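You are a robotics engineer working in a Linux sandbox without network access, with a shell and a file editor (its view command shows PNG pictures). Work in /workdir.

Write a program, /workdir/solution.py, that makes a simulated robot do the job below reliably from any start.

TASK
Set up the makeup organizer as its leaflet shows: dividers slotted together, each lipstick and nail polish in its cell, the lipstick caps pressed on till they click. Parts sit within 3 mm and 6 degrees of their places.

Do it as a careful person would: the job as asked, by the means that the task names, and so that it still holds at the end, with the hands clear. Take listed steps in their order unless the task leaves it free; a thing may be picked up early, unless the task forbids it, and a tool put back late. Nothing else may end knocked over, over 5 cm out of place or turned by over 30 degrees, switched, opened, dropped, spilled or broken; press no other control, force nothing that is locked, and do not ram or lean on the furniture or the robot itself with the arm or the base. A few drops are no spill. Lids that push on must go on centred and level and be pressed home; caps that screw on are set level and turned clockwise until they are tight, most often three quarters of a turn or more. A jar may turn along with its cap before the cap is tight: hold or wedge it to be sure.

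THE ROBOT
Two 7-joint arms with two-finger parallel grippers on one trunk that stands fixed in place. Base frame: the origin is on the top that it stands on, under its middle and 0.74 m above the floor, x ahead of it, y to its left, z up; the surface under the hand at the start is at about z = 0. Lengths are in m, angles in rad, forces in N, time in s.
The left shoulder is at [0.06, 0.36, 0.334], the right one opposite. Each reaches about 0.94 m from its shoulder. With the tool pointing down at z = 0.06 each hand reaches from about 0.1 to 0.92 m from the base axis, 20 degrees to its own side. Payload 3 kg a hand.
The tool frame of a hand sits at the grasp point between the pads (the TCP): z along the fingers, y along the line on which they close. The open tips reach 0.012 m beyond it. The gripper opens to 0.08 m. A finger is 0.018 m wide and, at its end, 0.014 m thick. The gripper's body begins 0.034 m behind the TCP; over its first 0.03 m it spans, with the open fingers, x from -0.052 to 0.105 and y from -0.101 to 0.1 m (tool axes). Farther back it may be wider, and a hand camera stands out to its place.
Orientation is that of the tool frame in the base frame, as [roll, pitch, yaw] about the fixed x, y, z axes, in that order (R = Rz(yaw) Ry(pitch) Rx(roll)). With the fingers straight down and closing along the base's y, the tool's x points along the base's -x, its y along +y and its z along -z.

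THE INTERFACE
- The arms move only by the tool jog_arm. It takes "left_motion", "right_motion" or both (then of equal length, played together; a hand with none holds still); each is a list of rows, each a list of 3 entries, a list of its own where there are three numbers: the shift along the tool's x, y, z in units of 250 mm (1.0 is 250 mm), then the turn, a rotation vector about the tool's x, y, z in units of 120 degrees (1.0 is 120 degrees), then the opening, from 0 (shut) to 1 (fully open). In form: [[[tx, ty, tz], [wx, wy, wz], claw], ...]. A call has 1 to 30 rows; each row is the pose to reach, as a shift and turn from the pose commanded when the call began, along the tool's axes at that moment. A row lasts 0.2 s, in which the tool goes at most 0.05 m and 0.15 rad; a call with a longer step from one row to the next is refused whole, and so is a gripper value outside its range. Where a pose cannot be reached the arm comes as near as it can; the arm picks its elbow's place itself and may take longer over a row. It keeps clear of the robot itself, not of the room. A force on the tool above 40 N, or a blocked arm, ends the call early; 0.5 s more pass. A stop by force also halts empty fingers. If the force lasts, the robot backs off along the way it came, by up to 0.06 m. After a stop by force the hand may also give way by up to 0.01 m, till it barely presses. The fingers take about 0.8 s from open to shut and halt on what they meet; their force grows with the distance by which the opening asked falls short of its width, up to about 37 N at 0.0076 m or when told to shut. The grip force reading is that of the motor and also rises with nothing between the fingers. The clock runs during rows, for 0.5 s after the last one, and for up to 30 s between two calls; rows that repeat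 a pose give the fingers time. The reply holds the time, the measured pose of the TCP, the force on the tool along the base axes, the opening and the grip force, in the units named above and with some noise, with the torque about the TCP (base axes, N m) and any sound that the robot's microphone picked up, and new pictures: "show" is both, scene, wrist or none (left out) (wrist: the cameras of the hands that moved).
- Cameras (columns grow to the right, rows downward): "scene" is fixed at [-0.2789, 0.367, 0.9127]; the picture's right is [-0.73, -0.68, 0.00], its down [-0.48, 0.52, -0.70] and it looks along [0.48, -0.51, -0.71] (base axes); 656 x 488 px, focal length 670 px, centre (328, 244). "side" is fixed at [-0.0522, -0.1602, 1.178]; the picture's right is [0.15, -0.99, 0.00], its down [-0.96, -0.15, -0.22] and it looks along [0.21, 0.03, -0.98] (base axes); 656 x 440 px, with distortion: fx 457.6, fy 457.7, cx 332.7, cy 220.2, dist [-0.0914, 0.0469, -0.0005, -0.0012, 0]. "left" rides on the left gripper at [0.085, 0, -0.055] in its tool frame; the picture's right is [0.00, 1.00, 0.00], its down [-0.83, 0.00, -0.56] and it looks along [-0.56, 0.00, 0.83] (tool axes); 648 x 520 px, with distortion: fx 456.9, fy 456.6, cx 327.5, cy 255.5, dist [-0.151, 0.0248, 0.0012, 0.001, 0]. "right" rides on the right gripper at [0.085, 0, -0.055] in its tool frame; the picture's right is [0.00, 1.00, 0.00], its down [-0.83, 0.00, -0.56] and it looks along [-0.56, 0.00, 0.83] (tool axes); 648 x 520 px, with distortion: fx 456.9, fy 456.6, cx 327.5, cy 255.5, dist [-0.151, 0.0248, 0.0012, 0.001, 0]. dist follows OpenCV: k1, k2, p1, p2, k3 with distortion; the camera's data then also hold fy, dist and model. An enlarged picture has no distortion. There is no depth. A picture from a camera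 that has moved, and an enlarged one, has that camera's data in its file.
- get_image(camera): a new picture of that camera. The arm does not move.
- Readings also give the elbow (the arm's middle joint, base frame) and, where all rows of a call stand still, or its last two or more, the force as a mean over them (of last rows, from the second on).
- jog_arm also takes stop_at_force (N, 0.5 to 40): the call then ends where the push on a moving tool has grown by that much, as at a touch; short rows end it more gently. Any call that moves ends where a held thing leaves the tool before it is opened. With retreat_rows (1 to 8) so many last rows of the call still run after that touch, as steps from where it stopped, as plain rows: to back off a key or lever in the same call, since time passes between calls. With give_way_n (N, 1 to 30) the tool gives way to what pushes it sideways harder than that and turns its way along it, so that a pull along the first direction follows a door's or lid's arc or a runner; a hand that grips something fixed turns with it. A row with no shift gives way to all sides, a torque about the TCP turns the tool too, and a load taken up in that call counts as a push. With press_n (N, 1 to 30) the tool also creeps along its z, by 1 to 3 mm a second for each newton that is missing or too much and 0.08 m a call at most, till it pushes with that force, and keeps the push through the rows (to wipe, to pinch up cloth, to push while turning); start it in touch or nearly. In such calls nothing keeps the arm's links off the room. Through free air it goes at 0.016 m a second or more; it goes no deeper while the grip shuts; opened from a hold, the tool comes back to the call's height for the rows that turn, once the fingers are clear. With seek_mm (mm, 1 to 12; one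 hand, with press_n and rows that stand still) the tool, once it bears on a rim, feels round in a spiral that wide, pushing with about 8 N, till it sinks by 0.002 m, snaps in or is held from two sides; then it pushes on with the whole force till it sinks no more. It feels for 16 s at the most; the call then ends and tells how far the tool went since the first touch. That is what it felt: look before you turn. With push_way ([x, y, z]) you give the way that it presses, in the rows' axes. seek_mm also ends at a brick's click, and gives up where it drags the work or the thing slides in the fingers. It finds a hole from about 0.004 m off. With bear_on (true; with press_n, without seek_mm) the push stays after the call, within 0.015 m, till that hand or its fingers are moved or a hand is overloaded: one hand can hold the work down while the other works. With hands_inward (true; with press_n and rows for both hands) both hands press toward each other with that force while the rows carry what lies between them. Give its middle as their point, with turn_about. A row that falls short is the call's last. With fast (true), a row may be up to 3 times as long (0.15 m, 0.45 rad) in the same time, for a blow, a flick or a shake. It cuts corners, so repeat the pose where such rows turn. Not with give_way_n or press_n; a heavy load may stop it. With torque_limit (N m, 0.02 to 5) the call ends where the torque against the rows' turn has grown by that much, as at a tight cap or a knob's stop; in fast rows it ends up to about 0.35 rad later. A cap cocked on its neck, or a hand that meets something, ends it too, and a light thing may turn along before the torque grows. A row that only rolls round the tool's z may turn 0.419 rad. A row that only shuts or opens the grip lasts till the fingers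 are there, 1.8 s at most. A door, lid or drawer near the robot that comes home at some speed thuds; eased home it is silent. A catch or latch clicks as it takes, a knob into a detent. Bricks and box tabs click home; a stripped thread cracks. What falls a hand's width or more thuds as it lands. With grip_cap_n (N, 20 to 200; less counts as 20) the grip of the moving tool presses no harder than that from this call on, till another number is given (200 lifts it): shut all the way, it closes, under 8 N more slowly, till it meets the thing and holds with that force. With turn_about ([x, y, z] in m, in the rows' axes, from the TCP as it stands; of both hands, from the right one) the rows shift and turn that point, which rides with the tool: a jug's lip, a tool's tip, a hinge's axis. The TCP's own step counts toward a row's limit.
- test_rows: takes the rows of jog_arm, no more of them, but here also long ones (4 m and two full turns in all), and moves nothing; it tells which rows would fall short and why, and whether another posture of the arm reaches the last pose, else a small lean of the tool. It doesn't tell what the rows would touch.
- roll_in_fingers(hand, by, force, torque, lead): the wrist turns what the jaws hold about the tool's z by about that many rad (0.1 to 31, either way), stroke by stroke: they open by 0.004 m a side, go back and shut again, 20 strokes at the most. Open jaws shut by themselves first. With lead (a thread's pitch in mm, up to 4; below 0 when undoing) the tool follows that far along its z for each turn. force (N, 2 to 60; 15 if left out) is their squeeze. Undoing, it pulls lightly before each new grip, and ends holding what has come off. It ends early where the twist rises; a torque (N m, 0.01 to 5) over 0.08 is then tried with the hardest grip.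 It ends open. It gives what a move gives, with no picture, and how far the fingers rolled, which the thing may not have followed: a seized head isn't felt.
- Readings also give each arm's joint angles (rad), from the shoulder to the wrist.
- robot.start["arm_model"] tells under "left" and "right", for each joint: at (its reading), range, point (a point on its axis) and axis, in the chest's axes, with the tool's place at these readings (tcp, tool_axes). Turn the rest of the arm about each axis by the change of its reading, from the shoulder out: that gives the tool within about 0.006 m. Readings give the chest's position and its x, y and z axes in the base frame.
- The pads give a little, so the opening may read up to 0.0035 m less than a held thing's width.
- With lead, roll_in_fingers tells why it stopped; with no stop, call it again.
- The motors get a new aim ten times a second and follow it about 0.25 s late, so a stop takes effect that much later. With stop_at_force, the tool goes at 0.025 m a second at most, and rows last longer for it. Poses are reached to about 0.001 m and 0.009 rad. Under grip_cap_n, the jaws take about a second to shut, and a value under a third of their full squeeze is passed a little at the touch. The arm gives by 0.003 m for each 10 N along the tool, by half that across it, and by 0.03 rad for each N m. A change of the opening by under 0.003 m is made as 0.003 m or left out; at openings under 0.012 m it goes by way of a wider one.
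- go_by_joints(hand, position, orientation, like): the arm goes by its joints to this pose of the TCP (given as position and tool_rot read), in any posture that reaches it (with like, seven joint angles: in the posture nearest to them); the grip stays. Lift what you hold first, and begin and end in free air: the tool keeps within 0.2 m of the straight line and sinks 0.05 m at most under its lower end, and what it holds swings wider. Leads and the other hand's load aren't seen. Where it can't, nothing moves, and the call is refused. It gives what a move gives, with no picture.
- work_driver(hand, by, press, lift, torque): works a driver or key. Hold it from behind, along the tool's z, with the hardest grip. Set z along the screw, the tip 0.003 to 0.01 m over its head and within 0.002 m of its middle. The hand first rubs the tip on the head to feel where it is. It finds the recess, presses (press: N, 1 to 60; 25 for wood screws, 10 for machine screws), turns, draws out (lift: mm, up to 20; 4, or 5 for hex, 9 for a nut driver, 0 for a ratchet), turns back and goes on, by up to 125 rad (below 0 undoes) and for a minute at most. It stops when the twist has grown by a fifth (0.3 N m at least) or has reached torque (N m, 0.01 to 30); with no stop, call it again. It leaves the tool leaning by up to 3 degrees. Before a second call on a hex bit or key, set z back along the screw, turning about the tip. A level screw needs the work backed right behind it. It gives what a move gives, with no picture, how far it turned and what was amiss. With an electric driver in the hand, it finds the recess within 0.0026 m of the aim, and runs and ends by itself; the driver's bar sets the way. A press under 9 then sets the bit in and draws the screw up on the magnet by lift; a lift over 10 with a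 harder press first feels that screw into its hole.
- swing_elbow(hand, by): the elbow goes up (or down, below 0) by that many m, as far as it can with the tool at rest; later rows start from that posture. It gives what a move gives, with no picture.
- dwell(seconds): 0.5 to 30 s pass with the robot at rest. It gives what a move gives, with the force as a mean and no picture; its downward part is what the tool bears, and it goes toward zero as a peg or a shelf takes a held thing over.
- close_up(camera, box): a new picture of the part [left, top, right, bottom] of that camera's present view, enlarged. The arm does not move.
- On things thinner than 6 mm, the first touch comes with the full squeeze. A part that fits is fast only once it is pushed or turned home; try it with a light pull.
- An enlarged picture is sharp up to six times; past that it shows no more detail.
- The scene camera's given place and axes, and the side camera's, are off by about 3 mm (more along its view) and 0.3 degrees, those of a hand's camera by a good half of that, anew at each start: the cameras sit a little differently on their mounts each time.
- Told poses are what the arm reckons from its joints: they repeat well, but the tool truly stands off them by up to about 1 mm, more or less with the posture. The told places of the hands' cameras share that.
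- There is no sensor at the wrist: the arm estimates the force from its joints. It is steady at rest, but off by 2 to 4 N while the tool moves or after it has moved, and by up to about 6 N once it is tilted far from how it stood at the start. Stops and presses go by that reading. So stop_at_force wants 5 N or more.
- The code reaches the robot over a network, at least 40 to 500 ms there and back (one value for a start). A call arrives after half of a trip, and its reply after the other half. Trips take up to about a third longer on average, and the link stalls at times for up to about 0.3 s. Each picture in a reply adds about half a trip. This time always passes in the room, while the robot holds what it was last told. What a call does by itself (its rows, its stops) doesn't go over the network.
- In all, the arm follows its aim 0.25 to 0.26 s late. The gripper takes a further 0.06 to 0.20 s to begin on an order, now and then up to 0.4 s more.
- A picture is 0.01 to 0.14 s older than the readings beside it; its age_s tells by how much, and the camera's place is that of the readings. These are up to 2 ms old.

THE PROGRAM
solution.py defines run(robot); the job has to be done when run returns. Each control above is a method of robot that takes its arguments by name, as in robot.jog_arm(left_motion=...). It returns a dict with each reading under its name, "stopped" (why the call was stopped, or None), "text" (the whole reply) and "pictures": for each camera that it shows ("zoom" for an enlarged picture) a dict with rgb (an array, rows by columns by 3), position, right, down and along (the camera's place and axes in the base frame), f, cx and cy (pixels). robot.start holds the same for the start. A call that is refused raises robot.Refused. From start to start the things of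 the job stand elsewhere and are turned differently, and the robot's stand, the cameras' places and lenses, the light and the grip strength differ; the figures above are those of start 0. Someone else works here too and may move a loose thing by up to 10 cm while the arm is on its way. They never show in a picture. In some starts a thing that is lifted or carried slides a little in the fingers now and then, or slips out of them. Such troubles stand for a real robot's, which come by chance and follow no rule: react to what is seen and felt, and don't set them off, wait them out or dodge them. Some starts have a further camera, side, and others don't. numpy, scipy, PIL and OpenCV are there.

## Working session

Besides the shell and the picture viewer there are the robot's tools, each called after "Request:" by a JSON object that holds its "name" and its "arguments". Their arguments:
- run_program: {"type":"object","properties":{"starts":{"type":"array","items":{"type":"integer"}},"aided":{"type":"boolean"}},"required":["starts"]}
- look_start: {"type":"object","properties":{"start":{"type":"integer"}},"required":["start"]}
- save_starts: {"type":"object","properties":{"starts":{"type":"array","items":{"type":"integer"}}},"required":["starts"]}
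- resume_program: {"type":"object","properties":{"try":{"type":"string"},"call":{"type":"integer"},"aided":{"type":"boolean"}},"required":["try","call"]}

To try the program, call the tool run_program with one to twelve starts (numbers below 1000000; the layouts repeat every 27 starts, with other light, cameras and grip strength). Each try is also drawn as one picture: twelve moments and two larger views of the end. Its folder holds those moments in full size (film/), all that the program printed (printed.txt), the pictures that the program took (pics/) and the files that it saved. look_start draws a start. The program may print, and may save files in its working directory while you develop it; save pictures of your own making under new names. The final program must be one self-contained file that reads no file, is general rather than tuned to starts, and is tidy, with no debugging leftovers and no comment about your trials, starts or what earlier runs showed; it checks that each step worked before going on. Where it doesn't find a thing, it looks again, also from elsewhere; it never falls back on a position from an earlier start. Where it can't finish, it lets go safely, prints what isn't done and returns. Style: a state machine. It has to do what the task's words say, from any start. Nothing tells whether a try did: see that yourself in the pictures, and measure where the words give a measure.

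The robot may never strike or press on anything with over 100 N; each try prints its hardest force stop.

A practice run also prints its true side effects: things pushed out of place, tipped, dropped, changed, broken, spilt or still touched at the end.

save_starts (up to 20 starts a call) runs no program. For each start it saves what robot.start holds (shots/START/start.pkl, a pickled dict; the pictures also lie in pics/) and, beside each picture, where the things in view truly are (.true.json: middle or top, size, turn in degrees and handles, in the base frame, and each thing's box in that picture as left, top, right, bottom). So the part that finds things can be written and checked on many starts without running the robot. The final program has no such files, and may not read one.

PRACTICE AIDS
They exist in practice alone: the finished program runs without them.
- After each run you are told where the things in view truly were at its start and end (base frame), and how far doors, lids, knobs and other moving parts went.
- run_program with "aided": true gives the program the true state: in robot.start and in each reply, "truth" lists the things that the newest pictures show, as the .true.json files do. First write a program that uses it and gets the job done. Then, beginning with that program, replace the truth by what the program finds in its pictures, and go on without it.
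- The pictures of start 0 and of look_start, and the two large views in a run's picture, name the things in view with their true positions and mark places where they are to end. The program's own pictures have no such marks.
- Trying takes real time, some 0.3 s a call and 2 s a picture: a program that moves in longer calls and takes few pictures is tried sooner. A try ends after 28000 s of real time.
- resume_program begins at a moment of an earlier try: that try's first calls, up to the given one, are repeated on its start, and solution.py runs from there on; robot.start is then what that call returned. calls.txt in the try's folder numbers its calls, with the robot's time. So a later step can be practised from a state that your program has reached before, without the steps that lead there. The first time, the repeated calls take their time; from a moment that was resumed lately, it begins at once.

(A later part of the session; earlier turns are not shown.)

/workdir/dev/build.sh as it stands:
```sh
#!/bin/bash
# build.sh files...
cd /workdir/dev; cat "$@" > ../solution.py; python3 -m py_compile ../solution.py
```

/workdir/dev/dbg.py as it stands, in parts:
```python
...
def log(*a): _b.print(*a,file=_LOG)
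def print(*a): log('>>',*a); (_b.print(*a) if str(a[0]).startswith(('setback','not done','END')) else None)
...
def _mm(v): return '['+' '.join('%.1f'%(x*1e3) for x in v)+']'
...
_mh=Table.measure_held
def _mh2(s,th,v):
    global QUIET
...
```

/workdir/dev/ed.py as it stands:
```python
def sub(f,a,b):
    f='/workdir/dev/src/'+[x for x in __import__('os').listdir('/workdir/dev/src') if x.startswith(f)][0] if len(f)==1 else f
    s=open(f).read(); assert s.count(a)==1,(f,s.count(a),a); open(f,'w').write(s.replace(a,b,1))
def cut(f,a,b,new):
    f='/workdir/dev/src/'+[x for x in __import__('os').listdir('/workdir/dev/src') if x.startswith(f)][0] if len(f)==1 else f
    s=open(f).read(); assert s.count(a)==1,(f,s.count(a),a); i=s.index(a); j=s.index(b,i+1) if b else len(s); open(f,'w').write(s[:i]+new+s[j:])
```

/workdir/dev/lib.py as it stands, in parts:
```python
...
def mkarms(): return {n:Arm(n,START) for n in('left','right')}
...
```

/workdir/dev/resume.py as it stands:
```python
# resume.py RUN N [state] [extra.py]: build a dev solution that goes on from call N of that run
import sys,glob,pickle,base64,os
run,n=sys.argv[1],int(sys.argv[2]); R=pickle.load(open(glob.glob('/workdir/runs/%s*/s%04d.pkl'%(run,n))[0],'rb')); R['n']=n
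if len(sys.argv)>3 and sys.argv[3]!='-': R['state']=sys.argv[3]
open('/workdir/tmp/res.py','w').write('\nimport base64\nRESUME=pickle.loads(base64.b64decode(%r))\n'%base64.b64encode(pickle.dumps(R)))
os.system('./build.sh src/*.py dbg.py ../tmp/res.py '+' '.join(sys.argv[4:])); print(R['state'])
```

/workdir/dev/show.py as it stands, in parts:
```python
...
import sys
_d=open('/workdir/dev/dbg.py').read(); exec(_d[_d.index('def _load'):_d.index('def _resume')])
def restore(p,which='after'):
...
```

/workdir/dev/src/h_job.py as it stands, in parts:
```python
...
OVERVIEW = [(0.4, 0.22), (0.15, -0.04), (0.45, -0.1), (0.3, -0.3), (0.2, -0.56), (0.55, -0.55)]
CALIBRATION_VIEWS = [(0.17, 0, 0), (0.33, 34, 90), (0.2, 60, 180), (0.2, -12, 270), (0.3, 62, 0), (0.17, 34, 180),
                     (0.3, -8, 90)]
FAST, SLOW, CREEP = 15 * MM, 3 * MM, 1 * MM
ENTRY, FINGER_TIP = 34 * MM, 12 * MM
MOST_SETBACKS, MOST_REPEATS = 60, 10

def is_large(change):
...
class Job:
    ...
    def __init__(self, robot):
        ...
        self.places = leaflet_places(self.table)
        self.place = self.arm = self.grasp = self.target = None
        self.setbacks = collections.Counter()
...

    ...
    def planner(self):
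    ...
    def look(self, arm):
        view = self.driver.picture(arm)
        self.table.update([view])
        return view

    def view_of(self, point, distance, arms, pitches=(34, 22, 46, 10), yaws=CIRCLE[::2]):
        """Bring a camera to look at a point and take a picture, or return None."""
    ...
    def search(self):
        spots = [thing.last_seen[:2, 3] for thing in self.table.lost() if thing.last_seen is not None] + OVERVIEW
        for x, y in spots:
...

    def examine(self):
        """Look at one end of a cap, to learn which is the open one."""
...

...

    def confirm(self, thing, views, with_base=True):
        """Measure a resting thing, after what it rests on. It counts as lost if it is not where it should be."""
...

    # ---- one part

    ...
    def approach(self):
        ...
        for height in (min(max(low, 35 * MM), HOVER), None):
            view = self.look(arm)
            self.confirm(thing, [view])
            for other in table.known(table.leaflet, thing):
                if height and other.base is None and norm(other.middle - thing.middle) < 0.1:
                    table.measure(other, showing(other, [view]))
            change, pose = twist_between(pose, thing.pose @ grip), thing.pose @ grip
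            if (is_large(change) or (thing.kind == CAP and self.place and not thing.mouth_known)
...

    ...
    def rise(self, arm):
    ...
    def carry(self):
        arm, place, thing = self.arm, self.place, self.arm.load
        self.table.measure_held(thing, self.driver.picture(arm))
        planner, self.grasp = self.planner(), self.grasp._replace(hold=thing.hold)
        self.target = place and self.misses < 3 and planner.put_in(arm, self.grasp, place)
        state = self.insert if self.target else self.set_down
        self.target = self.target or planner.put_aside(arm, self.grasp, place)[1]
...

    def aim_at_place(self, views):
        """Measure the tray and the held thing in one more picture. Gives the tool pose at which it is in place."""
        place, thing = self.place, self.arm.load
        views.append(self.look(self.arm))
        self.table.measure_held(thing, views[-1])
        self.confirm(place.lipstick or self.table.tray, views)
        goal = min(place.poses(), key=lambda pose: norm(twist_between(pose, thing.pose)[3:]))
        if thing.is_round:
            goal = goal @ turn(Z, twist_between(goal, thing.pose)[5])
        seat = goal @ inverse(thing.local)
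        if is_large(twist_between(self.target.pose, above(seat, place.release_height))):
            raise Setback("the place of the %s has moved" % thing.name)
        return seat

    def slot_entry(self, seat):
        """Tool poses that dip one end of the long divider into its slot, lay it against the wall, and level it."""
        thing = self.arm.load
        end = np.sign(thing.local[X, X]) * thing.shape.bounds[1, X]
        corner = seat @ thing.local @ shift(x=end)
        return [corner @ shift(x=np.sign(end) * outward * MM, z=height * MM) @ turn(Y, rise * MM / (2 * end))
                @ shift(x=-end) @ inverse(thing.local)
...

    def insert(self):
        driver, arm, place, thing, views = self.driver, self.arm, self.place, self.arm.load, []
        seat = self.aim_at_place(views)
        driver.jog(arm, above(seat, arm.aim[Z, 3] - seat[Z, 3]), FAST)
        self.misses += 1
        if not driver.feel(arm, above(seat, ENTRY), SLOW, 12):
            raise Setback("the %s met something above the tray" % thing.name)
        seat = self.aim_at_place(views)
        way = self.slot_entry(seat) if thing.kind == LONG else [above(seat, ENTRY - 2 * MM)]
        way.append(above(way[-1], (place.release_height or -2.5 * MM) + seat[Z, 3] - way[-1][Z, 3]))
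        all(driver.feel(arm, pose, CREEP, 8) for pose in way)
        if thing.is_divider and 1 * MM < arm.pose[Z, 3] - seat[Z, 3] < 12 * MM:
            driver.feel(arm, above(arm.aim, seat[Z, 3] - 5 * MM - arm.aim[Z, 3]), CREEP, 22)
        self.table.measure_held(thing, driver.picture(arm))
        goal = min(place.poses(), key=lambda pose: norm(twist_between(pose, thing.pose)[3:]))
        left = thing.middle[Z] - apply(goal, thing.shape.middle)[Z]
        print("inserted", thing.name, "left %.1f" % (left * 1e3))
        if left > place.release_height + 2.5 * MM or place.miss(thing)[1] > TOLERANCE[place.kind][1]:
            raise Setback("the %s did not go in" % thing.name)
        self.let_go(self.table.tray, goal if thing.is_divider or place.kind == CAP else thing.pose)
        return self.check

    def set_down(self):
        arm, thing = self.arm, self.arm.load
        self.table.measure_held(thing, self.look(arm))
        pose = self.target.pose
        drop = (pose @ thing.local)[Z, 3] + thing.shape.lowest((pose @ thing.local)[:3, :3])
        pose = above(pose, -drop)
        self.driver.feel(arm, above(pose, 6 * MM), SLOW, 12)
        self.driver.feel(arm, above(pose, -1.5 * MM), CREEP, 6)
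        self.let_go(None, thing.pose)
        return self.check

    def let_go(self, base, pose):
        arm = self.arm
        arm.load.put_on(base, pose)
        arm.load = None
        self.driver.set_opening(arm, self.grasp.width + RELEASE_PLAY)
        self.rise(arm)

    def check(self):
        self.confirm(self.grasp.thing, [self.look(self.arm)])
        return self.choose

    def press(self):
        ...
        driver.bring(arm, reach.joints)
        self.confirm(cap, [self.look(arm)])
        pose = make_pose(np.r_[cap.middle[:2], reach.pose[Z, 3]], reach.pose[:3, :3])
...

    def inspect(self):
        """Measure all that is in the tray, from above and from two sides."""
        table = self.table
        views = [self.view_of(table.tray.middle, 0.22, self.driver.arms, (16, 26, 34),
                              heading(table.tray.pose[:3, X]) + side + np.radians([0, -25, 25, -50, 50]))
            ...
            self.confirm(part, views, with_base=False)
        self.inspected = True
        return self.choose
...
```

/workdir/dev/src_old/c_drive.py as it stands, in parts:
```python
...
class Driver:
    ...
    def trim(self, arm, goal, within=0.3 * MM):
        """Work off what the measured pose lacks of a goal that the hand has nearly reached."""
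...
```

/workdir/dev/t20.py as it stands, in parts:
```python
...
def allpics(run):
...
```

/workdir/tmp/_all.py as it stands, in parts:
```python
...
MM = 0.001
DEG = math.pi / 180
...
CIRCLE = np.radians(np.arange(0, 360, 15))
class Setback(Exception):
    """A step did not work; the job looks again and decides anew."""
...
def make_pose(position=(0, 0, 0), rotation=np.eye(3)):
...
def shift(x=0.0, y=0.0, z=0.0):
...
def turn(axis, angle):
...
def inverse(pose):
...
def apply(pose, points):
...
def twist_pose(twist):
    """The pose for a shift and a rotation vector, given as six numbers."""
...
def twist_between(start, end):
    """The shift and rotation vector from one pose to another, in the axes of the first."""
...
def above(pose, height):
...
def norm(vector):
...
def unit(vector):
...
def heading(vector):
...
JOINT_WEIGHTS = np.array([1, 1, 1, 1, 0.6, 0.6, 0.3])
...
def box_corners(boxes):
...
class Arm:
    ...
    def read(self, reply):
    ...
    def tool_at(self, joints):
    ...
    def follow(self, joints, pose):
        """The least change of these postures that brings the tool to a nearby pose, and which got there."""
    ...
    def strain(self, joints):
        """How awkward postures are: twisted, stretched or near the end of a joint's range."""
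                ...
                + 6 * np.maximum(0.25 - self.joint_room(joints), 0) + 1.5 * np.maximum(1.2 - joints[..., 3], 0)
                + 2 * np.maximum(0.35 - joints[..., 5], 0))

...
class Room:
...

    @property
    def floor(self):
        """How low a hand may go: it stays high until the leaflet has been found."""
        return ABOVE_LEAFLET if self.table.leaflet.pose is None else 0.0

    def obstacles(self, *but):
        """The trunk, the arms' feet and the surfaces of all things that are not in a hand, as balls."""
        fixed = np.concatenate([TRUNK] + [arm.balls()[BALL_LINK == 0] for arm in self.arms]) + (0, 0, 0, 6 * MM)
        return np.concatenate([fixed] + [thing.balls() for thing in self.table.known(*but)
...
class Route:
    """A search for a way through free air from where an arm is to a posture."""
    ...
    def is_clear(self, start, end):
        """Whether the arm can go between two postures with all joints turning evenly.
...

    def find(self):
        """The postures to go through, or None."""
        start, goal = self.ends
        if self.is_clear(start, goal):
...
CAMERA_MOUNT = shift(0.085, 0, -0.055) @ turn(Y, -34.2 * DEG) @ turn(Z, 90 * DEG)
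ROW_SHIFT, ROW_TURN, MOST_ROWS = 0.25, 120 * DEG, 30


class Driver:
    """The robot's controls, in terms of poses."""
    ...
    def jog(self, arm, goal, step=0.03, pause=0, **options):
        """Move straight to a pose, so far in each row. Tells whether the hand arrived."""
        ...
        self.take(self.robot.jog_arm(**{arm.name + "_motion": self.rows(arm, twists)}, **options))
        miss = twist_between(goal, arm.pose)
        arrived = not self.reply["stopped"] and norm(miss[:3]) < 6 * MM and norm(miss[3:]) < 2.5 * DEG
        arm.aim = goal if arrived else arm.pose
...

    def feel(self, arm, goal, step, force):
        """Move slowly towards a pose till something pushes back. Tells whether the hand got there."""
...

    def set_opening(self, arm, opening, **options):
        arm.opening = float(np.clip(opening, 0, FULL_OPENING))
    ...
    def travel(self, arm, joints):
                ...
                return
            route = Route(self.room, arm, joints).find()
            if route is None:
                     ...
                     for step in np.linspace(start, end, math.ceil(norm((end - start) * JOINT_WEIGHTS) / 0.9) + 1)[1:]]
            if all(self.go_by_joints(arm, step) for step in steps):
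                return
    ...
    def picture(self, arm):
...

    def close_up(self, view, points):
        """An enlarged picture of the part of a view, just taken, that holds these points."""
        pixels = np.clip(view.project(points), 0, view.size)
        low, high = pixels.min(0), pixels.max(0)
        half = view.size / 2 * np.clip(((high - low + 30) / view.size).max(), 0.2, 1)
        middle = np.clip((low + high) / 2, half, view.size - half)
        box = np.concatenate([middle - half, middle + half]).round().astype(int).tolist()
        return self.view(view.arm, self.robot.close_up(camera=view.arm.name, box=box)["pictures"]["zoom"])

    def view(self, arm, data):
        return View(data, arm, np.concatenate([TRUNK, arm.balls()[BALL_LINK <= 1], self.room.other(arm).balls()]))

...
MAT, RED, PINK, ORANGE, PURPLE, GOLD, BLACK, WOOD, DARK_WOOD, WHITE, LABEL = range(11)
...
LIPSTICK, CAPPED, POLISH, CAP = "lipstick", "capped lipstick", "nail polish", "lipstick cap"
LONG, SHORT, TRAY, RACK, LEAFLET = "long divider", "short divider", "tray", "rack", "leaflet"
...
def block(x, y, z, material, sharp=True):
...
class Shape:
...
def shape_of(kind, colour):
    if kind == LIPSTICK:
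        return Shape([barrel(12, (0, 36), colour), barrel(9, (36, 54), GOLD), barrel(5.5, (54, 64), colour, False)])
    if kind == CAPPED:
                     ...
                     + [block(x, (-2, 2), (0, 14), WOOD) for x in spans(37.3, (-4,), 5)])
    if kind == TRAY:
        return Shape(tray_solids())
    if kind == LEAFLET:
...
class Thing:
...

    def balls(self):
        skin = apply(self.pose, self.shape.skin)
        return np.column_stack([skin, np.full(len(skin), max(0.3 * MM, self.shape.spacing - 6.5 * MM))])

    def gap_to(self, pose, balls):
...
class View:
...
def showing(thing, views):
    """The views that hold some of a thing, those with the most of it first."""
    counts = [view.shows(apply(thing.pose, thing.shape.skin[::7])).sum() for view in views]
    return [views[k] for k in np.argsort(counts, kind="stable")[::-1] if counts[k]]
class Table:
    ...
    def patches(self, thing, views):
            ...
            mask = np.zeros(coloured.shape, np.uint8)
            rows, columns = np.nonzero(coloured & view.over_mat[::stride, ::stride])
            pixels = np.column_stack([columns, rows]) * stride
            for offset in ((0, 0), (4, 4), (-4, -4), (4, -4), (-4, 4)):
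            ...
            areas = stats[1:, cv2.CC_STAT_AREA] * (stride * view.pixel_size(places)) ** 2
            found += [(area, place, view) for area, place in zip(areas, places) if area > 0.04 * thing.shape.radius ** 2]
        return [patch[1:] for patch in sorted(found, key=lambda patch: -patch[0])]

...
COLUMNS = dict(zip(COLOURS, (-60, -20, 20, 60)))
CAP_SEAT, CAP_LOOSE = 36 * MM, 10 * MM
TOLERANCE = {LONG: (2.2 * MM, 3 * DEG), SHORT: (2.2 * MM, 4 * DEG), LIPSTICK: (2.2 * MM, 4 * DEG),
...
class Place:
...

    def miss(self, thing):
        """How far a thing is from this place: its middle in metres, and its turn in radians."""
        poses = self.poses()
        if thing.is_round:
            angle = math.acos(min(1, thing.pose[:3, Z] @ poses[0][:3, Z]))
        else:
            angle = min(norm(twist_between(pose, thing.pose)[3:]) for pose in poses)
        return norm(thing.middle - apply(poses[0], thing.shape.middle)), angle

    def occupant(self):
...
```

View /workdir/tmp/m.png

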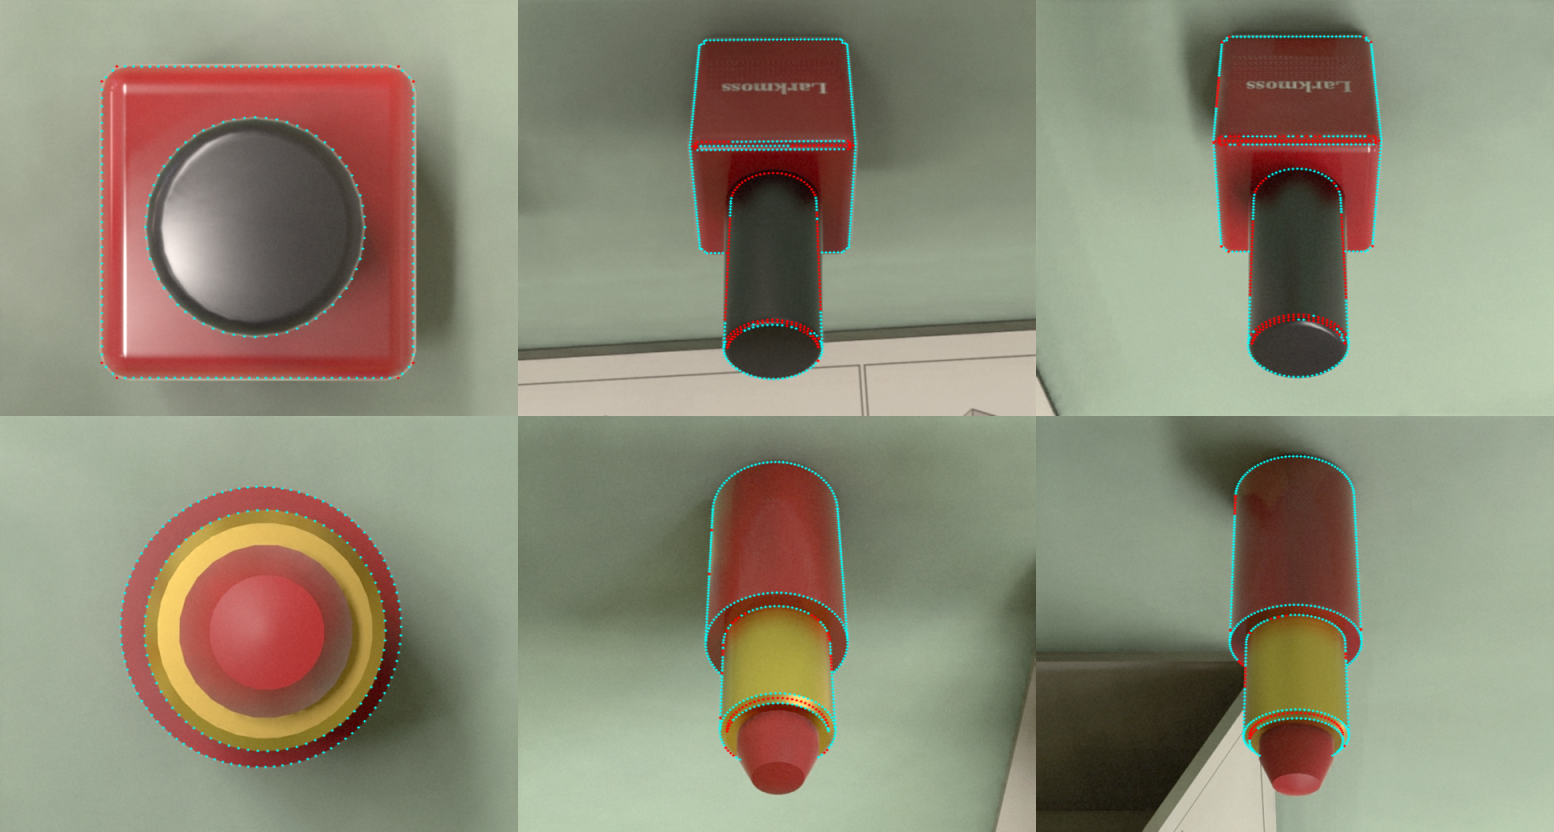

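```bash
cd /workdir/dev; cp -r src /workdir/tmp/src_015; grep -h "snap" ../runs/015_start*/log.txt -B3 | grep -v "^--" | cut -c1-200 | awk '/snap/ && !/stopped/ {print p3; print p2; print p1; print; print "--"} {p3=p2;p2=p1;p1=$0}' | head -30; grep -n "LOST tray" -B6 -A14 ../runs/015_start5/log.txt | cut -c1-150 | head -50
```

```text
      fit lipstick cap s=0.76 d[1.2 -1.2 -0.0](0.1) vs truth [-0.6 -0.4 -2.4] tilt 0/0
    #644 1232.4 jog l p[257.2 -138.9 176.7] F[-1.2, -1.6, 0.5] gap 0.0/33 
    #645 1237.8 jog l p[257.3 -138.3 105.6] F[-0.5, -1.7, -1.0] gap 0.0/33 
    #646 1244.0 jog l p[258.8 -141.1 91.8] F[-1.9, 3.4, 29.3] gap 0.0/32 heard: snap
--
      fit lipstick cap s=0.80 d[0.9 0.6 -0.1](0.0) vs truth [0.2 0.3 -0.9] tilt 0/0
    #614 1152.2 jog l p[411.1 -93.4 178.3] F[0.7, -1.9, 0.8] gap 0.0/16 
    #615 1157.7 jog l p[411.5 -94.1 107.4] F[3.4, -1.2, 4.0] gap 0.0/16 
    #616 1164.0 jog l p[413.2 -95.6 92.5] F[-2.5, 1.6, 26.6] gap 0.0/16 heard: snap
--
      fit lipstick cap s=0.86 d[-0.7 -4.2 0.2](0.0) vs truth [-0.2 -0.6 -2.0] tilt 0/0
    #684 1308.4 jog l p[441.5 -68.6 176.5] F[2.2, -2.1, 0.3] gap 0.0/16 
    #685 1313.9 jog l p[442.0 -68.8 106.0] F[1.4, -0.7, 0.7] gap 0.0/17 
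    #686 1320.2 jog l p[444.0 -70.8 92.4] F[-2.1, 3.3, 30.8] gap 0.0/16 heard: snap
--
425-    #363 picture
426-      held lipstick cap s=0.91 [0.7 0.3 -0.2](-0.04 -6.32 0.05) vs truth [-0.7 0.5 -1.1] tilt 84/90 SLIP
427-INSERT #366 [694s] lipstick cap left tilt 45
428-    #367 picture
429-      held lipstick cap s=0.90 [0.0 -0.1 -0.1](-0.01 -0.47 0.03) vs truth [-0.7 0.5 -0.1] tilt 1/6
430-      fit tray s=0.00 d[0.0 0.0 0.4](0.0) vs truth [-0.4 -0.2 -0.5] tilt 0/0
431:      LOST tray
432->> setback: the tray is not where it was
433-RECOVER #367 [694s] 
434-CHOOSE #367 [694s] 
435-SEARCH #367 [694s] 
436-    #374 picture
437-      FOUND tray [321.8 -126.1 16.4] up [0.    0.002 1.   ]  vs truth [-0.2 -0.1 -0.6] tilt 0/0
438-CHOOSE #374 [710s] 
439-CARRY #374 [710s] 
440-    #375 picture
441-      held lipstick cap s=0.88 [0.4 -0.1 -0.3](0.02 -0.21 -0.02) vs truth [-0.0 -0.1 0.0] tilt 45/52
442-INSERT #381 [726s] lipstick cap left tilt 45
443-    #382 picture
444-      held lipstick cap s=0.90 [0.0 -0.2 -0.1](0.00 -0.53 0.01) vs truth [-0.9 0.5 0.1] tilt 1/6
445-      fit tray s=0.00 d[0.0 0.0 0.1](-0.0) vs truth [-0.2 -0.1 -0.5] tilt 0/0
446:      LOST tray
447->> setback: the tray is not where it was
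448-RECOVER #382 [726s] 
449-CHOOSE #382 [726s] 
450-SEARCH #382 [726s] 
451-    #389 picture
452-      FOUND tray [322.0 -125.9 16.4] up [0.    0.002 1.   ]  vs truth [-0.0 0.1 -0.6] tilt 0/0
453-CHOOSE #389 [741s] 
454-CARRY #389 [741s] 
455-    #390 picture
456-      held lipstick cap s=0.82 [0.4 -0.1 -0.2](0.03 -0.26 -0.05) vs truth [0.4 -0.2 -0.1] tilt 45/51
457-INSERT #396 [757s] lipstick cap left tilt 45
458-    #397 picture
459-      held lipstick cap s=0.89 [0.1 -0.2 -0.1](0.01 -0.41 -0.00) vs truth [-0.8 0.5 0.0] tilt 1/6
460-      fit tray s=0.00 d[0.0 0.0 0.1](-0.0) vs truth [-0.0 0.1 -0.5] tilt 0/0
461:      LOST tray
462->> setback: the tray is not where it was
463-RECOVER #397 [757s] 
464-CHOOSE #397 [757s] 
465-SEARCH #397 [757s] 
466-    #404 picture
467-      FOUND tray [323.0 -126.9 16.5] up [0.001 0.002 1.   ]  vs truth [1.0 -0.9 -0.5] tilt 0/0
468-CHOOSE #404 [773s] 
469-CARRY #404 [773s] 
470-    #405 picture
471-      held lipstick cap s=0.87 [0.4 -0.1 -0.2](0.03 -0.28 -0.05) vs truth [0.1 -0.1 -0.5] tilt 45/52
472-INSERT #411 [789s] lipstick cap left tilt 45
473-    #412 picture
474-      held lipstick cap s=0.89 [0.1 -0.2 -0.1](0.02 -0.44 -0.02) vs truth [-1.0 0.5 0.2] tilt 0/6
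```

```bash
cd /workdir/dev; cat > /tmp/e.py <<'E'
from ed import *
cut('d','    if kind == LIPSTICK:\n        return Shape','    if kind == TRAY:\n        return Shape','''    """A bevel is a step between two solids, and a rounded box is three boxes that cross."""
    if kind == LIPSTICK:
        return Shape([barrel(12, (0, 35.8), colour), barrel(9, (35.8, 55), GOLD), barrel(8, (55, 56), GOLD),
                      barrel(5.5, (56, 64.5), colour, False)])
    if kind == CAPPED:
        return Shape([barrel(12, (0, 35.8), colour), barrel(12, (35.8, 69.5), GOLD), barrel(11.1, (69.5, 70.4), GOLD)])
    if kind == POLISH:
        outer, inner = (-15.8, 15.8), (-14.7, 14.7)
        return Shape([block(outer, inner, (1.1, 33.9), colour), block(inner, outer, (1.1, 33.9), colour),
                      block(inner, inner, (0, 35), colour), barrel(8.7, (35, 71.1), BLACK)])
    if kind == CAP:
        return Shape([barrel(12, (0, 33.7), GOLD), barrel(11.1, (33.7, 34.6), GOLD)])
    if kind == LONG:
        return Shape([block((-81.3, 81.3), (-2, 2), (1.2, 13.5), WOOD), block((-80.1, 80.1), (-2, 2), (0, 1.2), WOOD)]
                     + [block(x, (-2, 2), (13.5, 26.8), WOOD) for x in spans(81.3, (-40, 0, 40), 5.2)]
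                     + [block(x, (-2, 2), (26.8, 28), WOOD) for x in spans(80.1, (-40, 0, 40), 7.6)])
    if kind == SHORT:
        return Shape([block((-37.3, 37.3), (-2, 2), (14.5, 28), WOOD)]
                     + [block(x, (-2, 2), (1.2, 14.5), WOOD) for x in spans(37.3, (-4,), 5.1)]
                     + [block(x, (-2, 2), (0, 1.2), WOOD) for x in spans(36.1, (-4,), 7.5)])
''')
sub('g','CAP_SEAT, CAP_LOOSE = 36 * MM','CAP_SEAT, CAP_LOOSE = 35.8 * MM')
cut('c','    def close_up(self, view, points):','    def view(self','''    def close_up(self, view, points):
        """An enlarged picture of the part of a view, just taken, that holds these points."""
        pixels = np.clip(view.project(points), 0, view.size)
        low, high = pixels.min(0), pixels.max(0)
        share = max(((high - low + 30) / view.size).max(), FINE_PIXEL / view.pixel_size(points.mean(0)))
        half = view.size / 2 * min(share, 1)
        middle = np.clip((low + high) / 2, half, view.size - half)
        box = np.concatenate([middle - half, middle + half]).round().astype(int).tolist()
        return self.view(view.arm, self.robot.close_up(camera=view.arm.name, box=box)["pictures"]["zoom"])

''')
sub('c','ROW_SHIFT, ROW_TURN, MOST_ROWS = 0.25, 120 * DEG, 30\n','ROW_SHIFT, ROW_TURN, MOST_ROWS = 0.25, 120 * DEG, 30\nFINE_PIXEL = 0.12 * MM\n')
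sub('c','''    def set_opening(self''','''    def trim(self, arm, goal):
        """Take out what the arm stands off a pose sideways, by aiming that much to the other side."""
        for _ in range(3):
            miss = goal[:2, 3] - arm.pose[:2, 3]
            if norm(miss) > 0.3 * MM:
                self.jog(arm, shift(*0.8 * miss) @ arm.aim, pause=1)

    def set_opening(self''')
sub('b','''                + 2 * np.maximum(0.35 - joints[..., 5], 0))''','''                + 2 * np.maximum(0.35 - joints[..., 5], 0) + 1.5 * np.maximum(abs(joints[..., 0]) - 1.9, 0))''')
sub('d','''    def balls(self):
        skin = apply(self.pose, self.shape.skin)
        return np.column_stack([skin, np.full(len(skin), max(0.3 * MM, self.shape.spacing - 6.5 * MM))])
''','''    @property
    def skin(self):
        return apply(self.pose, self.shape.skin)

    def balls(self):
        radius = max(0.3 * MM, self.shape.spacing - 6.5 * MM)
        return np.column_stack([self.skin, np.full(len(self.shape.skin), radius)])
''')
sub('f','apply(thing.pose, thing.shape.skin[::7])','thing.skin[::7]')
E
./py /tmp/e.py; cat > /tmp/a.py <<'E'
from t20 import *
for k in (LIPSTICK,CAPPED,POLISH,CAP,LONG,SHORT): s=shape_of(k,RED if k in(LIPSTICK,CAPPED,POLISH) else None); print(k,len(s.skin),len(s.solids),s.middle)
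E
./py /tmp/a.py; cd ../runs;  grep -h -A3 "pressed" 015_start*/log.txt | grep "fit" | cut -c1-130 | head -40;  grep -h ">> pressed" 015_start*/log.txt | tr '\n' ' ' | sed 's/>> pressed//g; s/\(\.[0-9]\)[0-9]*/\1/g'
```

```text
lipstick 354 4 [0.    0.    0.032]
capped lipstick 376 3 [0.    0.    0.035]
nail polish 767 4 [0.    0.    0.036]
lipstick cap 236 2 [0.    0.    0.017]
long divider 556 10 [0.    0.    0.014]
short divider 254 5 [0.    0.    0.014]
 1.1 True  -0.4 True  0.7 True  -0.2 True  0.9 True  -1.0 True  -0.7 True  0.9 True  0.8 True  -0.6 True  0.6 True  1.5 True  2.2 True  -0.5 True 
```

```bash
cd /workdir/runs; grep -h "stopped" 01[3-7]*/log.txt | sed 's/.*\(stopped\)/\1/; s/[0-9.]\+/N/g; s/left\|right/H/g' | sort | uniq -c | sort -rn | head; grep -h "^    #" 01[3-7]*/log.txt | grep -v "stopped\|picture" | sed 's/.*gap [0-9.]*\/[0-9]* *//; s/[0-9.]\+/N/g; s/left\|right/H/g' | sort | uniq -c | sort -rn | head -12 | cut -c1-250; grep -h "fit capped\|capped lipstick s=" 015*/log.txt | cut -c1-120 | head -24
```

```text
    145 stopped in row N (H hand): the force on the tool changed by as much as was asked; the commanded pose now lies on the row's line, as far along as the tool got
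     15 stopped by dev hook
      2 stopped in row N (H hand): the held thing H the tool; the commanded pose is now the measured one
      1 stopped in row N (H hand): the force on the tool passed its limit at N N (the readings are from after the stop); the commanded pose is now the measured one
      1 stopped (H hand): the held thing H the tool; the commanded pose is now the measured one
   3152 
     11 H hand out of reach, approached as far as the arm can: row N (row N: the arm would meet the other arm; short by N m and N rad)
      6 H hand out of reach, approached as far as the arm can: row N (row N: the arm would meet the robot's body; short by N m and N rad)
      4 heard: snap
      1 H hand out of reach, approached as far as the arm can: row N (row N: joint N at its end (N is at the shoulder); short by N m and N rad)
      fit red capped lipstick s=0.78 d[0.9 1.7 0.5](-0.1) vs truth [0.2 -0.0 -0.5] tilt 0/0
      fit pink capped lipstick s=0.77 d[-0.6 -1.1 -0.7](0.1) vs truth [0.0 0.2 -1.8] tilt 0/0
      fit orange capped lipstick s=0.69 d[0.8 -1.9 0.4](0.1) vs truth [-0.7 -0.4 -1.5] tilt 0/0
      fit red capped lipstick s=0.72 d[0.1 0.4 -0.2](-0.2) vs truth [-0.4 0.6 -1.3] tilt 0/0
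      fit pink capped lipstick s=0.75 d[-0.1 0.6 0.1](-0.1) vs truth [-0.7 0.5 -1.2] tilt 0/0
      fit orange capped lipstick s=0.64 d[-0.2 0.3 -0.7](0.2) vs truth [-0.6 -0.2 -1.9] tilt 0/0
      fit purple capped lipstick s=0.79 d[1.3 -2.1 0.0](0.1) vs truth [-0.3 -0.4 -1.1] tilt 0/0
      fit red capped lipstick s=0.75 d[-0.0 0.0 -0.5](-0.1) vs truth [-0.5 0.7 -1.1] tilt 0/0
      fit pink capped lipstick s=0.72 d[-0.1 0.1 -0.1](0.1) vs truth [-0.9 0.7 -0.7] tilt 0/0
      fit orange capped lipstick s=0.66 d[-0.3 0.1 -0.0](0.1) vs truth [-0.9 0.1 -1.4] tilt 0/0
      fit purple capped lipstick s=0.67 d[-0.1 0.7 0.4](0.1) vs truth [0.6 -0.3 -0.8] tilt 0/0
      fit purple capped lipstick s=0.77 d[-0.3 0.1 -0.3](-0.0) vs truth [-0.5 -0.6 -2.0] tilt 0/0
      fit purple capped lipstick s=0.82 d[-0.1 0.0 0.1](-0.1) vs truth [-0.6 -0.3 -1.7] tilt 0/0
      held purple capped lipstick s=0.76 [-0.2 -0.0 0.2](-0.09 -0.56 0.00) vs truth [-0.9 -0.2 -1.0] tilt 0/0
      held purple capped lipstick s=0.77 [-0.2 -0.0 0.2](-0.05 -0.53 0.00) vs truth [-0.3 -0.9 -1.3] tilt 0/0
      held purple capped lipstick s=0.77 [-0.0 0.0 0.1](-0.14 -0.41 0.00) vs truth [-0.8 -0.5 -1.8] tilt 0/1
      held purple capped lipstick s=0.84 [0.5 0.2 -0.2](0.13 0.35 -0.00) vs truth [-1.4 0.6 -1.4] tilt 1/0
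      fit purple capped lipstick s=0.79 d[0.4 -0.3 -1.0](0.0) vs truth [-1.5 -0.5 -2.3] tilt 0/0
      fit red capped lipstick s=0.74 d[-0.0 -0.1 0.4](-0.1) vs truth [-0.5 0.6 -1.0] tilt 0/0
      fit pink capped lipstick s=0.74 d[0.1 -0.1 0.0](-0.1) vs truth [-0.8 0.6 -0.9] tilt 0/0
      fit orange capped lipstick s=0.67 d[0.2 -0.0 0.0](0.1) vs truth [-0.8 -0.0 -1.5] tilt 0/0
      fit purple capped lipstick s=0.79 d[0.2 0.1 0.0](-0.1) vs truth [-0.0 -0.5 -1.1] tilt 0/0
      fit red capped lipstick s=0.74 d[0.2 0.0 0.1](-0.0) vs truth [-0.5 0.3 -1.0] tilt 0/0
      fit pink capped lipstick s=0.70 d[-0.0 0.1 0.2](0.0) vs truth [0.1 0.4 -0.8] tilt 0/0
```

```bash
cd /workdir/dev; cat > /tmp/e.py <<'E'
from ed import *
cut('c','        miss = twist_between(goal, arm.pose)\n        arrived = not self.reply','    def feel(','''        text = self.reply["text"]
        arrived = not self.reply["stopped"] and "out of reach" not in text
        if "on the row's line" in text:
            done = twist_between(arm.aim, arm.pose)[:3] @ twist[:3] / max(norm(twist[:3]) ** 2, 1e-12)
            arm.aim = arm.aim @ twist_pose(twist * np.clip(done, 0, 1))
        else:
            arm.aim = goal if arrived else arm.pose
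        return arrived

''')
cut('c','            route = Route(self.room, arm, joints).find()','            if all(self.go_by_joints','''            steps = Route(self.room, arm, joints).steps()
            if steps is None:
                break
''')
sub('b','''    def find(self):
        """The postures to go through, or None."""
''','''    def steps(self):
        """The postures to go through, each a short way from the last, or None. A load is kept low."""
        corners = self.find()
        if corners is None:
            return None
        path = [self.ends[0]]
        for corner in corners:
            path += list(np.linspace(path[-1], corner, math.ceil(norm((corner - path[-1]) * JOINT_WEIGHTS) / 0.9) + 1)[1:])
        for k in 2 * list(range(1, len(path) - 1)) if self.arm.load else ():
            path[k] = self.lowered(*path[k - 1:k + 2])
        return path[1:]

    def lowered(self, before, joints, after):
        pose = self.arm.tool_at(joints)
        excess = pose[Z, 3] - self.end_places[:, Z].min()
        for share in (1, 0.6, 0.3) if excess > 0.01 else ():
            (lower,), (arrived,) = self.arm.follow(joints[None], above(pose, -share * excess))
            if (arrived and self.arm.strain(lower) < self.arm.strain(joints) + 0.3
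                    and self.is_clear(before, lower) and self.is_clear(lower, after)):
                return lower
        return joints

    def find(self):
''')
cut('h','    def confirm(self, thing, views, with_base=True):','    # ---- one part','''    def confirm(self, thing, views):
        """Measure a resting thing. Tells whether the views show it; it is lost if they show that it is not there."""
        table, believed = self.table, thing.pose
        if believed is not None:
            if table.measure(thing, views) > FAIR_FIT:
                return True
            likeness, sights = table.settle(thing, views, 6 * MM)
            if likeness > FAIR_LIKENESS and sights > 0.15:
                return True
            thing.pose = believed
            if judge(thing, views, table.known(thing))[1] < 0.3:
                return False
            thing.lose()
        raise Setback("the %s is not where it was" % thing.name)

    def look_closely(self, arm, thing):
        """Measure a resting thing, after what it rests on, from where the hand is. Tells whether it was seen."""
        view = self.look(arm)
        if thing.base is not None:
            self.confirm(thing.base, [view])
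        return self.confirm(thing, [view]) and self.confirm(thing, [self.driver.close_up(view, thing.skin)])

    def look_at_load(self, view):
        arm = view.arm
        self.table.measure_held(arm.load, self.driver.close_up(view, arm.load.skin))

''')
sub('h','''            self.table.update([view])
            self.confirm(cap, [view])
            self.table.find_mouth(cap, view)
''','''            self.table.update([view])
            if self.confirm(cap, [view]):
                self.table.find_mouth(cap, view)
''')
sub('h','''            view = self.look(arm)
            self.confirm(thing, [view])
            for other in table.known(table.leaflet, thing):
                if height and other.base is None and norm(other.middle - thing.middle) < 0.1:
                    table.measure(other, showing(other, [view]))
''','''            if not self.look_closely(arm, thing) and not height:
                driver.shunned.append((arm.name, self.target.joints))
                raise Setback("the %s could not be seen" % thing.name)
            for other in table.known(table.leaflet, thing):
                if height and other.base is None and norm(other.middle - thing.middle) < 0.1:
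                    table.measure(other, showing(other, [self.view]))
''')
sub('h','''        view = self.driver.picture(arm)
        self.table.update([view])
        return view
''','''        self.view = self.driver.picture(arm)
        self.table.update([self.view])
        return self.view
''')
sub('h','self.place = self.arm = self.grasp = self.target = None','self.place = self.arm = self.grasp = self.target = self.view = None')
sub('h','''        self.table.measure_held(thing, self.driver.picture(arm))
        planner, self.grasp = self.planner(), self.grasp._replace(hold=thing.hold)
        self.target = place and self.misses < 3 and planner.put_in(arm, self.grasp, place)
''','''        self.look_at_load(self.driver.picture(arm))
        planner, self.grasp = self.planner(), self.grasp._replace(hold=thing.hold)
        keep_trying = thing.is_divider or self.misses < len(NUDGES)
        self.target = place and keep_trying and planner.put_in(arm, self.grasp, place)
''')
cut('h','    def aim_at_place(self, views):','    def slot_entry','''    def aim_at_place(self, views):
        """Measure the held thing and its place in more pictures. Gives the tool pose at which it is in place."""
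        place, thing, tray = self.place, self.arm.load, self.table.tray
        is_close = bool(views)
        views.append(self.look(self.arm))
        self.confirm(tray, views)
        if is_close:
            foot = apply(place.nearest_pose(thing), thing.shape.skin[thing.shape.skin[:, Z] < 20 * MM])
            views.append(self.driver.close_up(views[-1], np.concatenate([thing.skin, foot])))
            self.table.measure_held(thing, views[-1])
        else:
            self.look_at_load(views[-1])
        if not self.confirm(place.lipstick or tray, views) and is_close:
            raise Setback("the place of the %s could not be seen" % thing.name)
        seat = place.nearest_pose(thing) @ inverse(thing.local)
        if is_large(twist_between(self.target.pose, above(seat, place.release_height))):
            raise Setback("the place of the %s has moved" % thing.name)
        return seat

''')
cut('h','        seat = self.aim_at_place(views)\n        way = self.slot_entry','    def set_down(self)','''        seat = self.aim_at_place(views)
        forward = unit(seat[:3, X] * (1, 1, 0))
        along, across = NUDGES[(self.misses - 1) % len(NUDGES)]
        seat = shift(*(along * forward + across * np.cross((0, 0, 1), forward)) * MM) @ seat
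        if thing.is_divider:
            self.slot_in(seat)
        else:
            driver.feel(arm, above(seat, ENTRY - 2 * MM), CREEP, 8)
            driver.trim(arm, seat)
            self.sink(seat, place.release_height or -2.5 * MM, 8)
        goal = place.nearest_pose(thing)
        left = thing.middle[Z] - apply(goal, thing.shape.middle)[Z]
        print("inserted", thing.name, "left %.1f" % (left * 1e3))
        if left > place.release_height + 2.5 * MM or place.miss(thing)[1] > TOLERANCE[place.kind][1]:
            raise Setback("the %s did not go in" % thing.name)
        self.let_go(self.table.tray, goal if thing.is_divider or place.kind == CAP else thing.pose)
        return self.check

    def sink(self, seat, height, force):
        """Lower the hand gently from where it is aimed to a height over its seat. Tells whether it got there."""
        aim = self.arm.aim
        return self.driver.feel(self.arm, above(aim, seat[Z, 3] + height - aim[Z, 3]), CREEP, force)

    def slot_in(self, seat):
        """Lower a divider into its slots. One that catches at an end swings in the fingers, which a look shows."""
        driver, arm, thing = self.driver, self.arm, self.arm.load
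        hold = thing.hold
        if thing.kind == LONG:
            free = all(driver.feel(arm, pose, CREEP, 8) for pose in self.slot_entry(seat))
        else:
            driver.feel(arm, above(seat, ENTRY - 2 * MM), CREEP, 8)
            self.sink(seat, RIM + 2 * MM, 8)
            driver.trim(arm, seat)
            free = self.sink(seat, RIM - 5 * MM, 8)
        self.look_at_load(driver.picture(arm))
        if free and thing.hold is hold:
            self.sink(seat, -2.5 * MM, 8)
            if arm.pose[Z, 3] - seat[Z, 3] > 1 * MM:
                self.sink(seat, -5 * MM, 22)
            self.look_at_load(driver.picture(arm))

''')
sub('h','''        self.table.measure_held(thing, self.look(arm))
        pose = self.target.pose
''','''        self.look_at_load(self.look(arm))
        pose = self.target.pose
''')
sub('h','''        self.confirm(self.grasp.thing, [self.look(self.arm)])
        return self.choose
''','''        self.look_closely(self.arm, self.grasp.thing)
        return self.choose
''')
cut('h','        self.confirm(cap, [self.look(arm)])','    def inspect(self)','''        self.look_closely(arm, cap)
        pose = make_pose(np.r_[cap.middle[:2], reach.pose[Z, 3]], reach.pose[:3, :3])
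        if is_large(twist_between(reach.pose, pose)):
            raise Setback("the %s has moved" % place.name)
        driver.jog(arm, above(pose, HOVER), FAST)
        clicked = driver.feel(arm, above(pose, 14 * MM), SLOW, 12) and self.push_home(pose)
        print("pressed", (arm.pose[Z, 3] - pose[Z, 3]) * 1e3, clicked)
        self.rise(arm)
        if not clicked:
            raise Setback("the %s did not click" % place.name)
        self.table.parts.remove(cap)
        place.lipstick.become(CAPPED)
        self.look_closely(arm, place.lipstick)
        return self.choose

    def push_home(self, pose):
        """Push down harder step by step, and keep the fingers from drifting sideways. Tells whether it clicked."""
        driver, arm = self.driver, self.arm
        idle = arm.force[Z]
        self.sink(pose, -2 * MM, 5)
        clicked = False
        while arm.aim[Z, 3] > pose[Z, 3] - 14 * MM:
            clicked |= "snap" in driver.reply["text"]
            if arm.force[Z] - idle > (10 if clicked else 31):
                break
            drift = arm.pose[:2, 3] - pose[:2, 3]
            if not driver.jog(arm, shift(*-0.6 * drift, -1.2 * MM) @ arm.aim, pause=1):
                break
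        return clicked or "snap" in driver.reply["text"]

''')
cut('h','        views = [self.view_of(table.tray.middle, 0.22','        self.inspected = True','''        views = []
        for side in (math.pi / 2, -math.pi / 2):
            view = self.view_of(table.tray.middle, 0.22, self.driver.arms, (16, 26, 34),
                                heading(table.tray.pose[:3, X]) + side + np.radians([0, -25, 25, -50, 50]))
            if view:
                table.update([view])
                self.confirm(table.tray, [view])
                views += [self.driver.close_up(view, apply(table.tray.pose, box_corners(np.array([half]))))
                          for half in TRAY_HALVES]
        if not (views and self.confirm(table.tray, views)):
            raise Setback("the tray could not be seen")
        for part in table.riders(table.tray):
            self.confirm(part, showing(part, views))
''')
sub('h','ENTRY, FINGER_TIP = 34 * MM, 12 * MM\n','''ENTRY, RIM, FINGER_TIP = 34 * MM, 22.7 * MM, 12 * MM
NUDGES = [(0, 0), (-0.8, 0), (0.8, 0), (0, 0.8), (0, -0.8), (-1.7, 0), (1.7, 0)]
TRAY_HALVES = [[(x, -0.044, 0), (x + 0.09, 0.044, 0.06)] for x in (-0.09, 0)]
''')
sub('g','''    def miss(self, thing):
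        """How far a thing is from this place: its middle in metres, and its turn in radians."""
        poses = self.poses()
        if thing.is_round:
            angle = math.acos(min(1, thing.pose[:3, Z] @ poses[0][:3, Z]))
        else:
            angle = min(norm(twist_between(pose, thing.pose)[3:]) for pose in poses)
        return norm(thing.middle - apply(poses[0], thing.shape.middle)), angle
''','''    def nearest_pose(self, thing):
        """The pose in this place that a thing gets to with the least turn."""
        pose = min(self.poses(), key=lambda pose: norm(twist_between(pose, thing.pose)[3:]))
        return pose @ turn(Z, twist_between(pose, thing.pose)[5]) if thing.is_round else pose

    def miss(self, thing):
        """How far a thing is from this place: its middle in metres, and its turn in radians."""
        pose = self.nearest_pose(thing)
        return norm(thing.middle - apply(pose, thing.shape.middle)), norm(twist_between(pose, thing.pose)[3:])
''')
# search
cut('h','        spots = [thing.last_seen','    def examine','''        """Look for what is lost, near where it was first, and each time from other places and with other turns."""
        random = np.random.default_rng(self.setbacks.total())
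        near = [thing.last_seen[:2, 3] for thing in self.table.lost() if thing.last_seen is not None]
        spots = sorted(SEARCH_GRID + random.uniform(-0.06, 0.06, SEARCH_GRID.shape),
                       key=lambda spot: norm(spot - (near[0] if near else OVERVIEW[2])))
        for x, y in near + spots:
            view = self.view_of((x, y, 0), 0.42, self.driver.arms, yaws=random.choice(CIRCLE, 7, replace=False))
            if view:
                self.table.update([view])
            if not self.table.lost():
                return self.choose
        raise Setback("not found: " + ", ".join(thing.name for thing in self.table.lost()))

''')
sub('h','CALIBRATION_VIEWS = [','SEARCH_GRID = np.array([(x, y) for x in (0.1, 0.33, 0.56) for y in (-0.7, -0.42, -0.14, 0.14, 0.42)])\nCALIBRATION_VIEWS = [')
sub('f','''            rows, columns = np.nonzero(coloured & view.over_mat[::stride, ::stride])
''','''            region = view.free == view.FAR if thing.kind == CAP else view.over_mat
            rows, columns = np.nonzero(coloured & region[::stride, ::stride])
''')
sub('f','''            found += [(area, place, view) for area, place in zip(areas, places) if area > 0.04 * thing.shape.radius ** 2]
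''','''            found += [(area, place, view) for area, place in zip(areas / thing.shape.radius ** 2, places)
                      if 0.04 < area < 8]
''')
# dev logging
sub('/workdir/dev/dbg.py',"def _mh2(s,th,v):","""_tr=Driver.trim
def _tr2(s,arm,goal):
    a=goal[:2,3]-arm.pose[:2,3]; _tr(s,arm,goal); log('      trim',_mm(a),'->',_mm(goal[:2,3]-arm.pose[:2,3]))
Driver.trim=_tr2
def _mh2(s,th,v):""")
E
./py /tmp/e.py && ./build.sh src/*.py dbg.py && sed -n '/def inspect/,/def recover/p' src/h_job.py; cat resume.py | head -1; grep -n "^APPROACH" ../runs/015_start9/log.txt ../runs/015_start8/log.txt | head -20
```

```text
    def inspect(self):
        """Measure all that is in the tray, from above and from two sides."""
        table = self.table
        views = []
        for side in (math.pi / 2, -math.pi / 2):
            view = self.view_of(table.tray.middle, 0.22, self.driver.arms, (16, 26, 34),
                                heading(table.tray.pose[:3, X]) + side + np.radians([0, -25, 25, -50, 50]))
            if view:
                table.update([view])
                self.confirm(table.tray, [view])
                views += [self.driver.close_up(view, apply(table.tray.pose, box_corners(np.array([half]))))
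                          for half in TRAY_HALVES]
        if not (views and self.confirm(table.tray, views)):
            raise Setback("the tray could not be seen")
        for part in table.riders(table.tray):
            self.confirm(part, showing(part, views))
        self.inspected = True
        return self.choose

    def recover(self):
# resume.py RUN N [state] [extra.py]: build a dev solution that goes on from call N of that run
../runs/015_start9/log.txt:29:APPROACH #79 [144s] long divider right tilt 12
../runs/015_start9/log.txt:74:APPROACH #114 [216s] short divider left tilt 0
../runs/015_start9/log.txt:174:APPROACH #173 [334s] short divider left tilt 0
../runs/015_start9/log.txt:272:APPROACH #228 [450s] short divider left tilt 0
../runs/015_start8/log.txt:29:APPROACH #83 [155s] long divider right tilt 0
../runs/015_start8/log.txt:74:APPROACH #116 [225s] short divider right tilt 0
../runs/015_start8/log.txt:161:APPROACH #163 [316s] short divider right tilt 0
../runs/015_start8/log.txt:204:APPROACH #190 [370s] short divider right tilt 0
../runs/015_start8/log.txt:247:APPROACH #216 [422s] red lipstick left tilt 25
../runs/015_start8/log.txt:298:APPROACH #260 [516s] red lipstick right tilt 0
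../runs/015_start8/log.txt:341:APPROACH #285 [572s] pink lipstick right tilt 0
../runs/015_start8/log.txt:382:APPROACH #310 [624s] orange lipstick left tilt 25
../runs/015_start8/log.txt:422:APPROACH #345 [700s] purple lipstick right tilt 0
../runs/015_start8/log.txt:480:APPROACH #396 [811s] lipstick cap right tilt 12
../runs/015_start8/log.txt:510:APPROACH #417 [880s] lipstick cap right tilt 38
../runs/015_start8/log.txt:566:APPROACH #457 [969s] lipstick cap left tilt 12
../runs/015_start8/log.txt:588:APPROACH #484 [1046s] lipstick cap right tilt 25
../runs/015_start8/log.txt:618:APPROACH #508 [1117s] lipstick cap right tilt 46
../runs/015_start8/log.txt:687:APPROACH #552 [1210s] pink capped lipstick right tilt 0
../runs/015_start8/log.txt:730:APPROACH #577 [1261s] lipstick cap right tilt 46
```

```bash
cd /workdir/dev; cat > /tmp/a.py <<'E'
from t20 import *
import collections
out=collections.defaultdict(list)
for n in allpics('015_start11'):
    p=pickle.load(open('/workdir/runs/015_start11/p%04d.pkl'%n,'rb')); arms=mkarms(); a=arms[p['camera']]; a.read(p['state'])
    cam=make_pose(p['position'],np.column_stack([p['right'],p['down'],p['along']]))
    out[a.name].append((p['tag'],twist_between(a.pose@CAMERA_MOUNT,cam)*S))
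for k,v in out.items():
    A=np.array([x[1] for x in v]); m=np.median(A,0); print(k,m,np.std(A,0),abs(A-m).max(0))
print({k:v for k,v in p.items() if k in('position','right','age_s')})
E
./py /tmp/a.py
```

```text
left [ 0.132 -0.058 -0.415 -0.02  -0.041  0.005] [0.424 0.304 0.272 0.066 0.053 0.059] [1.081 0.66  0.865 0.148 0.183 0.365]
right [ 0.855  0.269 -0.221 -0.003 -0.003  0.036] [1.206 1.128 0.817 0.058 0.062 0.049] [2.615 2.332 2.251 0.16  0.348 0.162]
{'position': array([ 0.277, -0.009,  0.224]), 'right': array([ 0.945, -0.327, -0.003]), 'age_s': 0.045}
```

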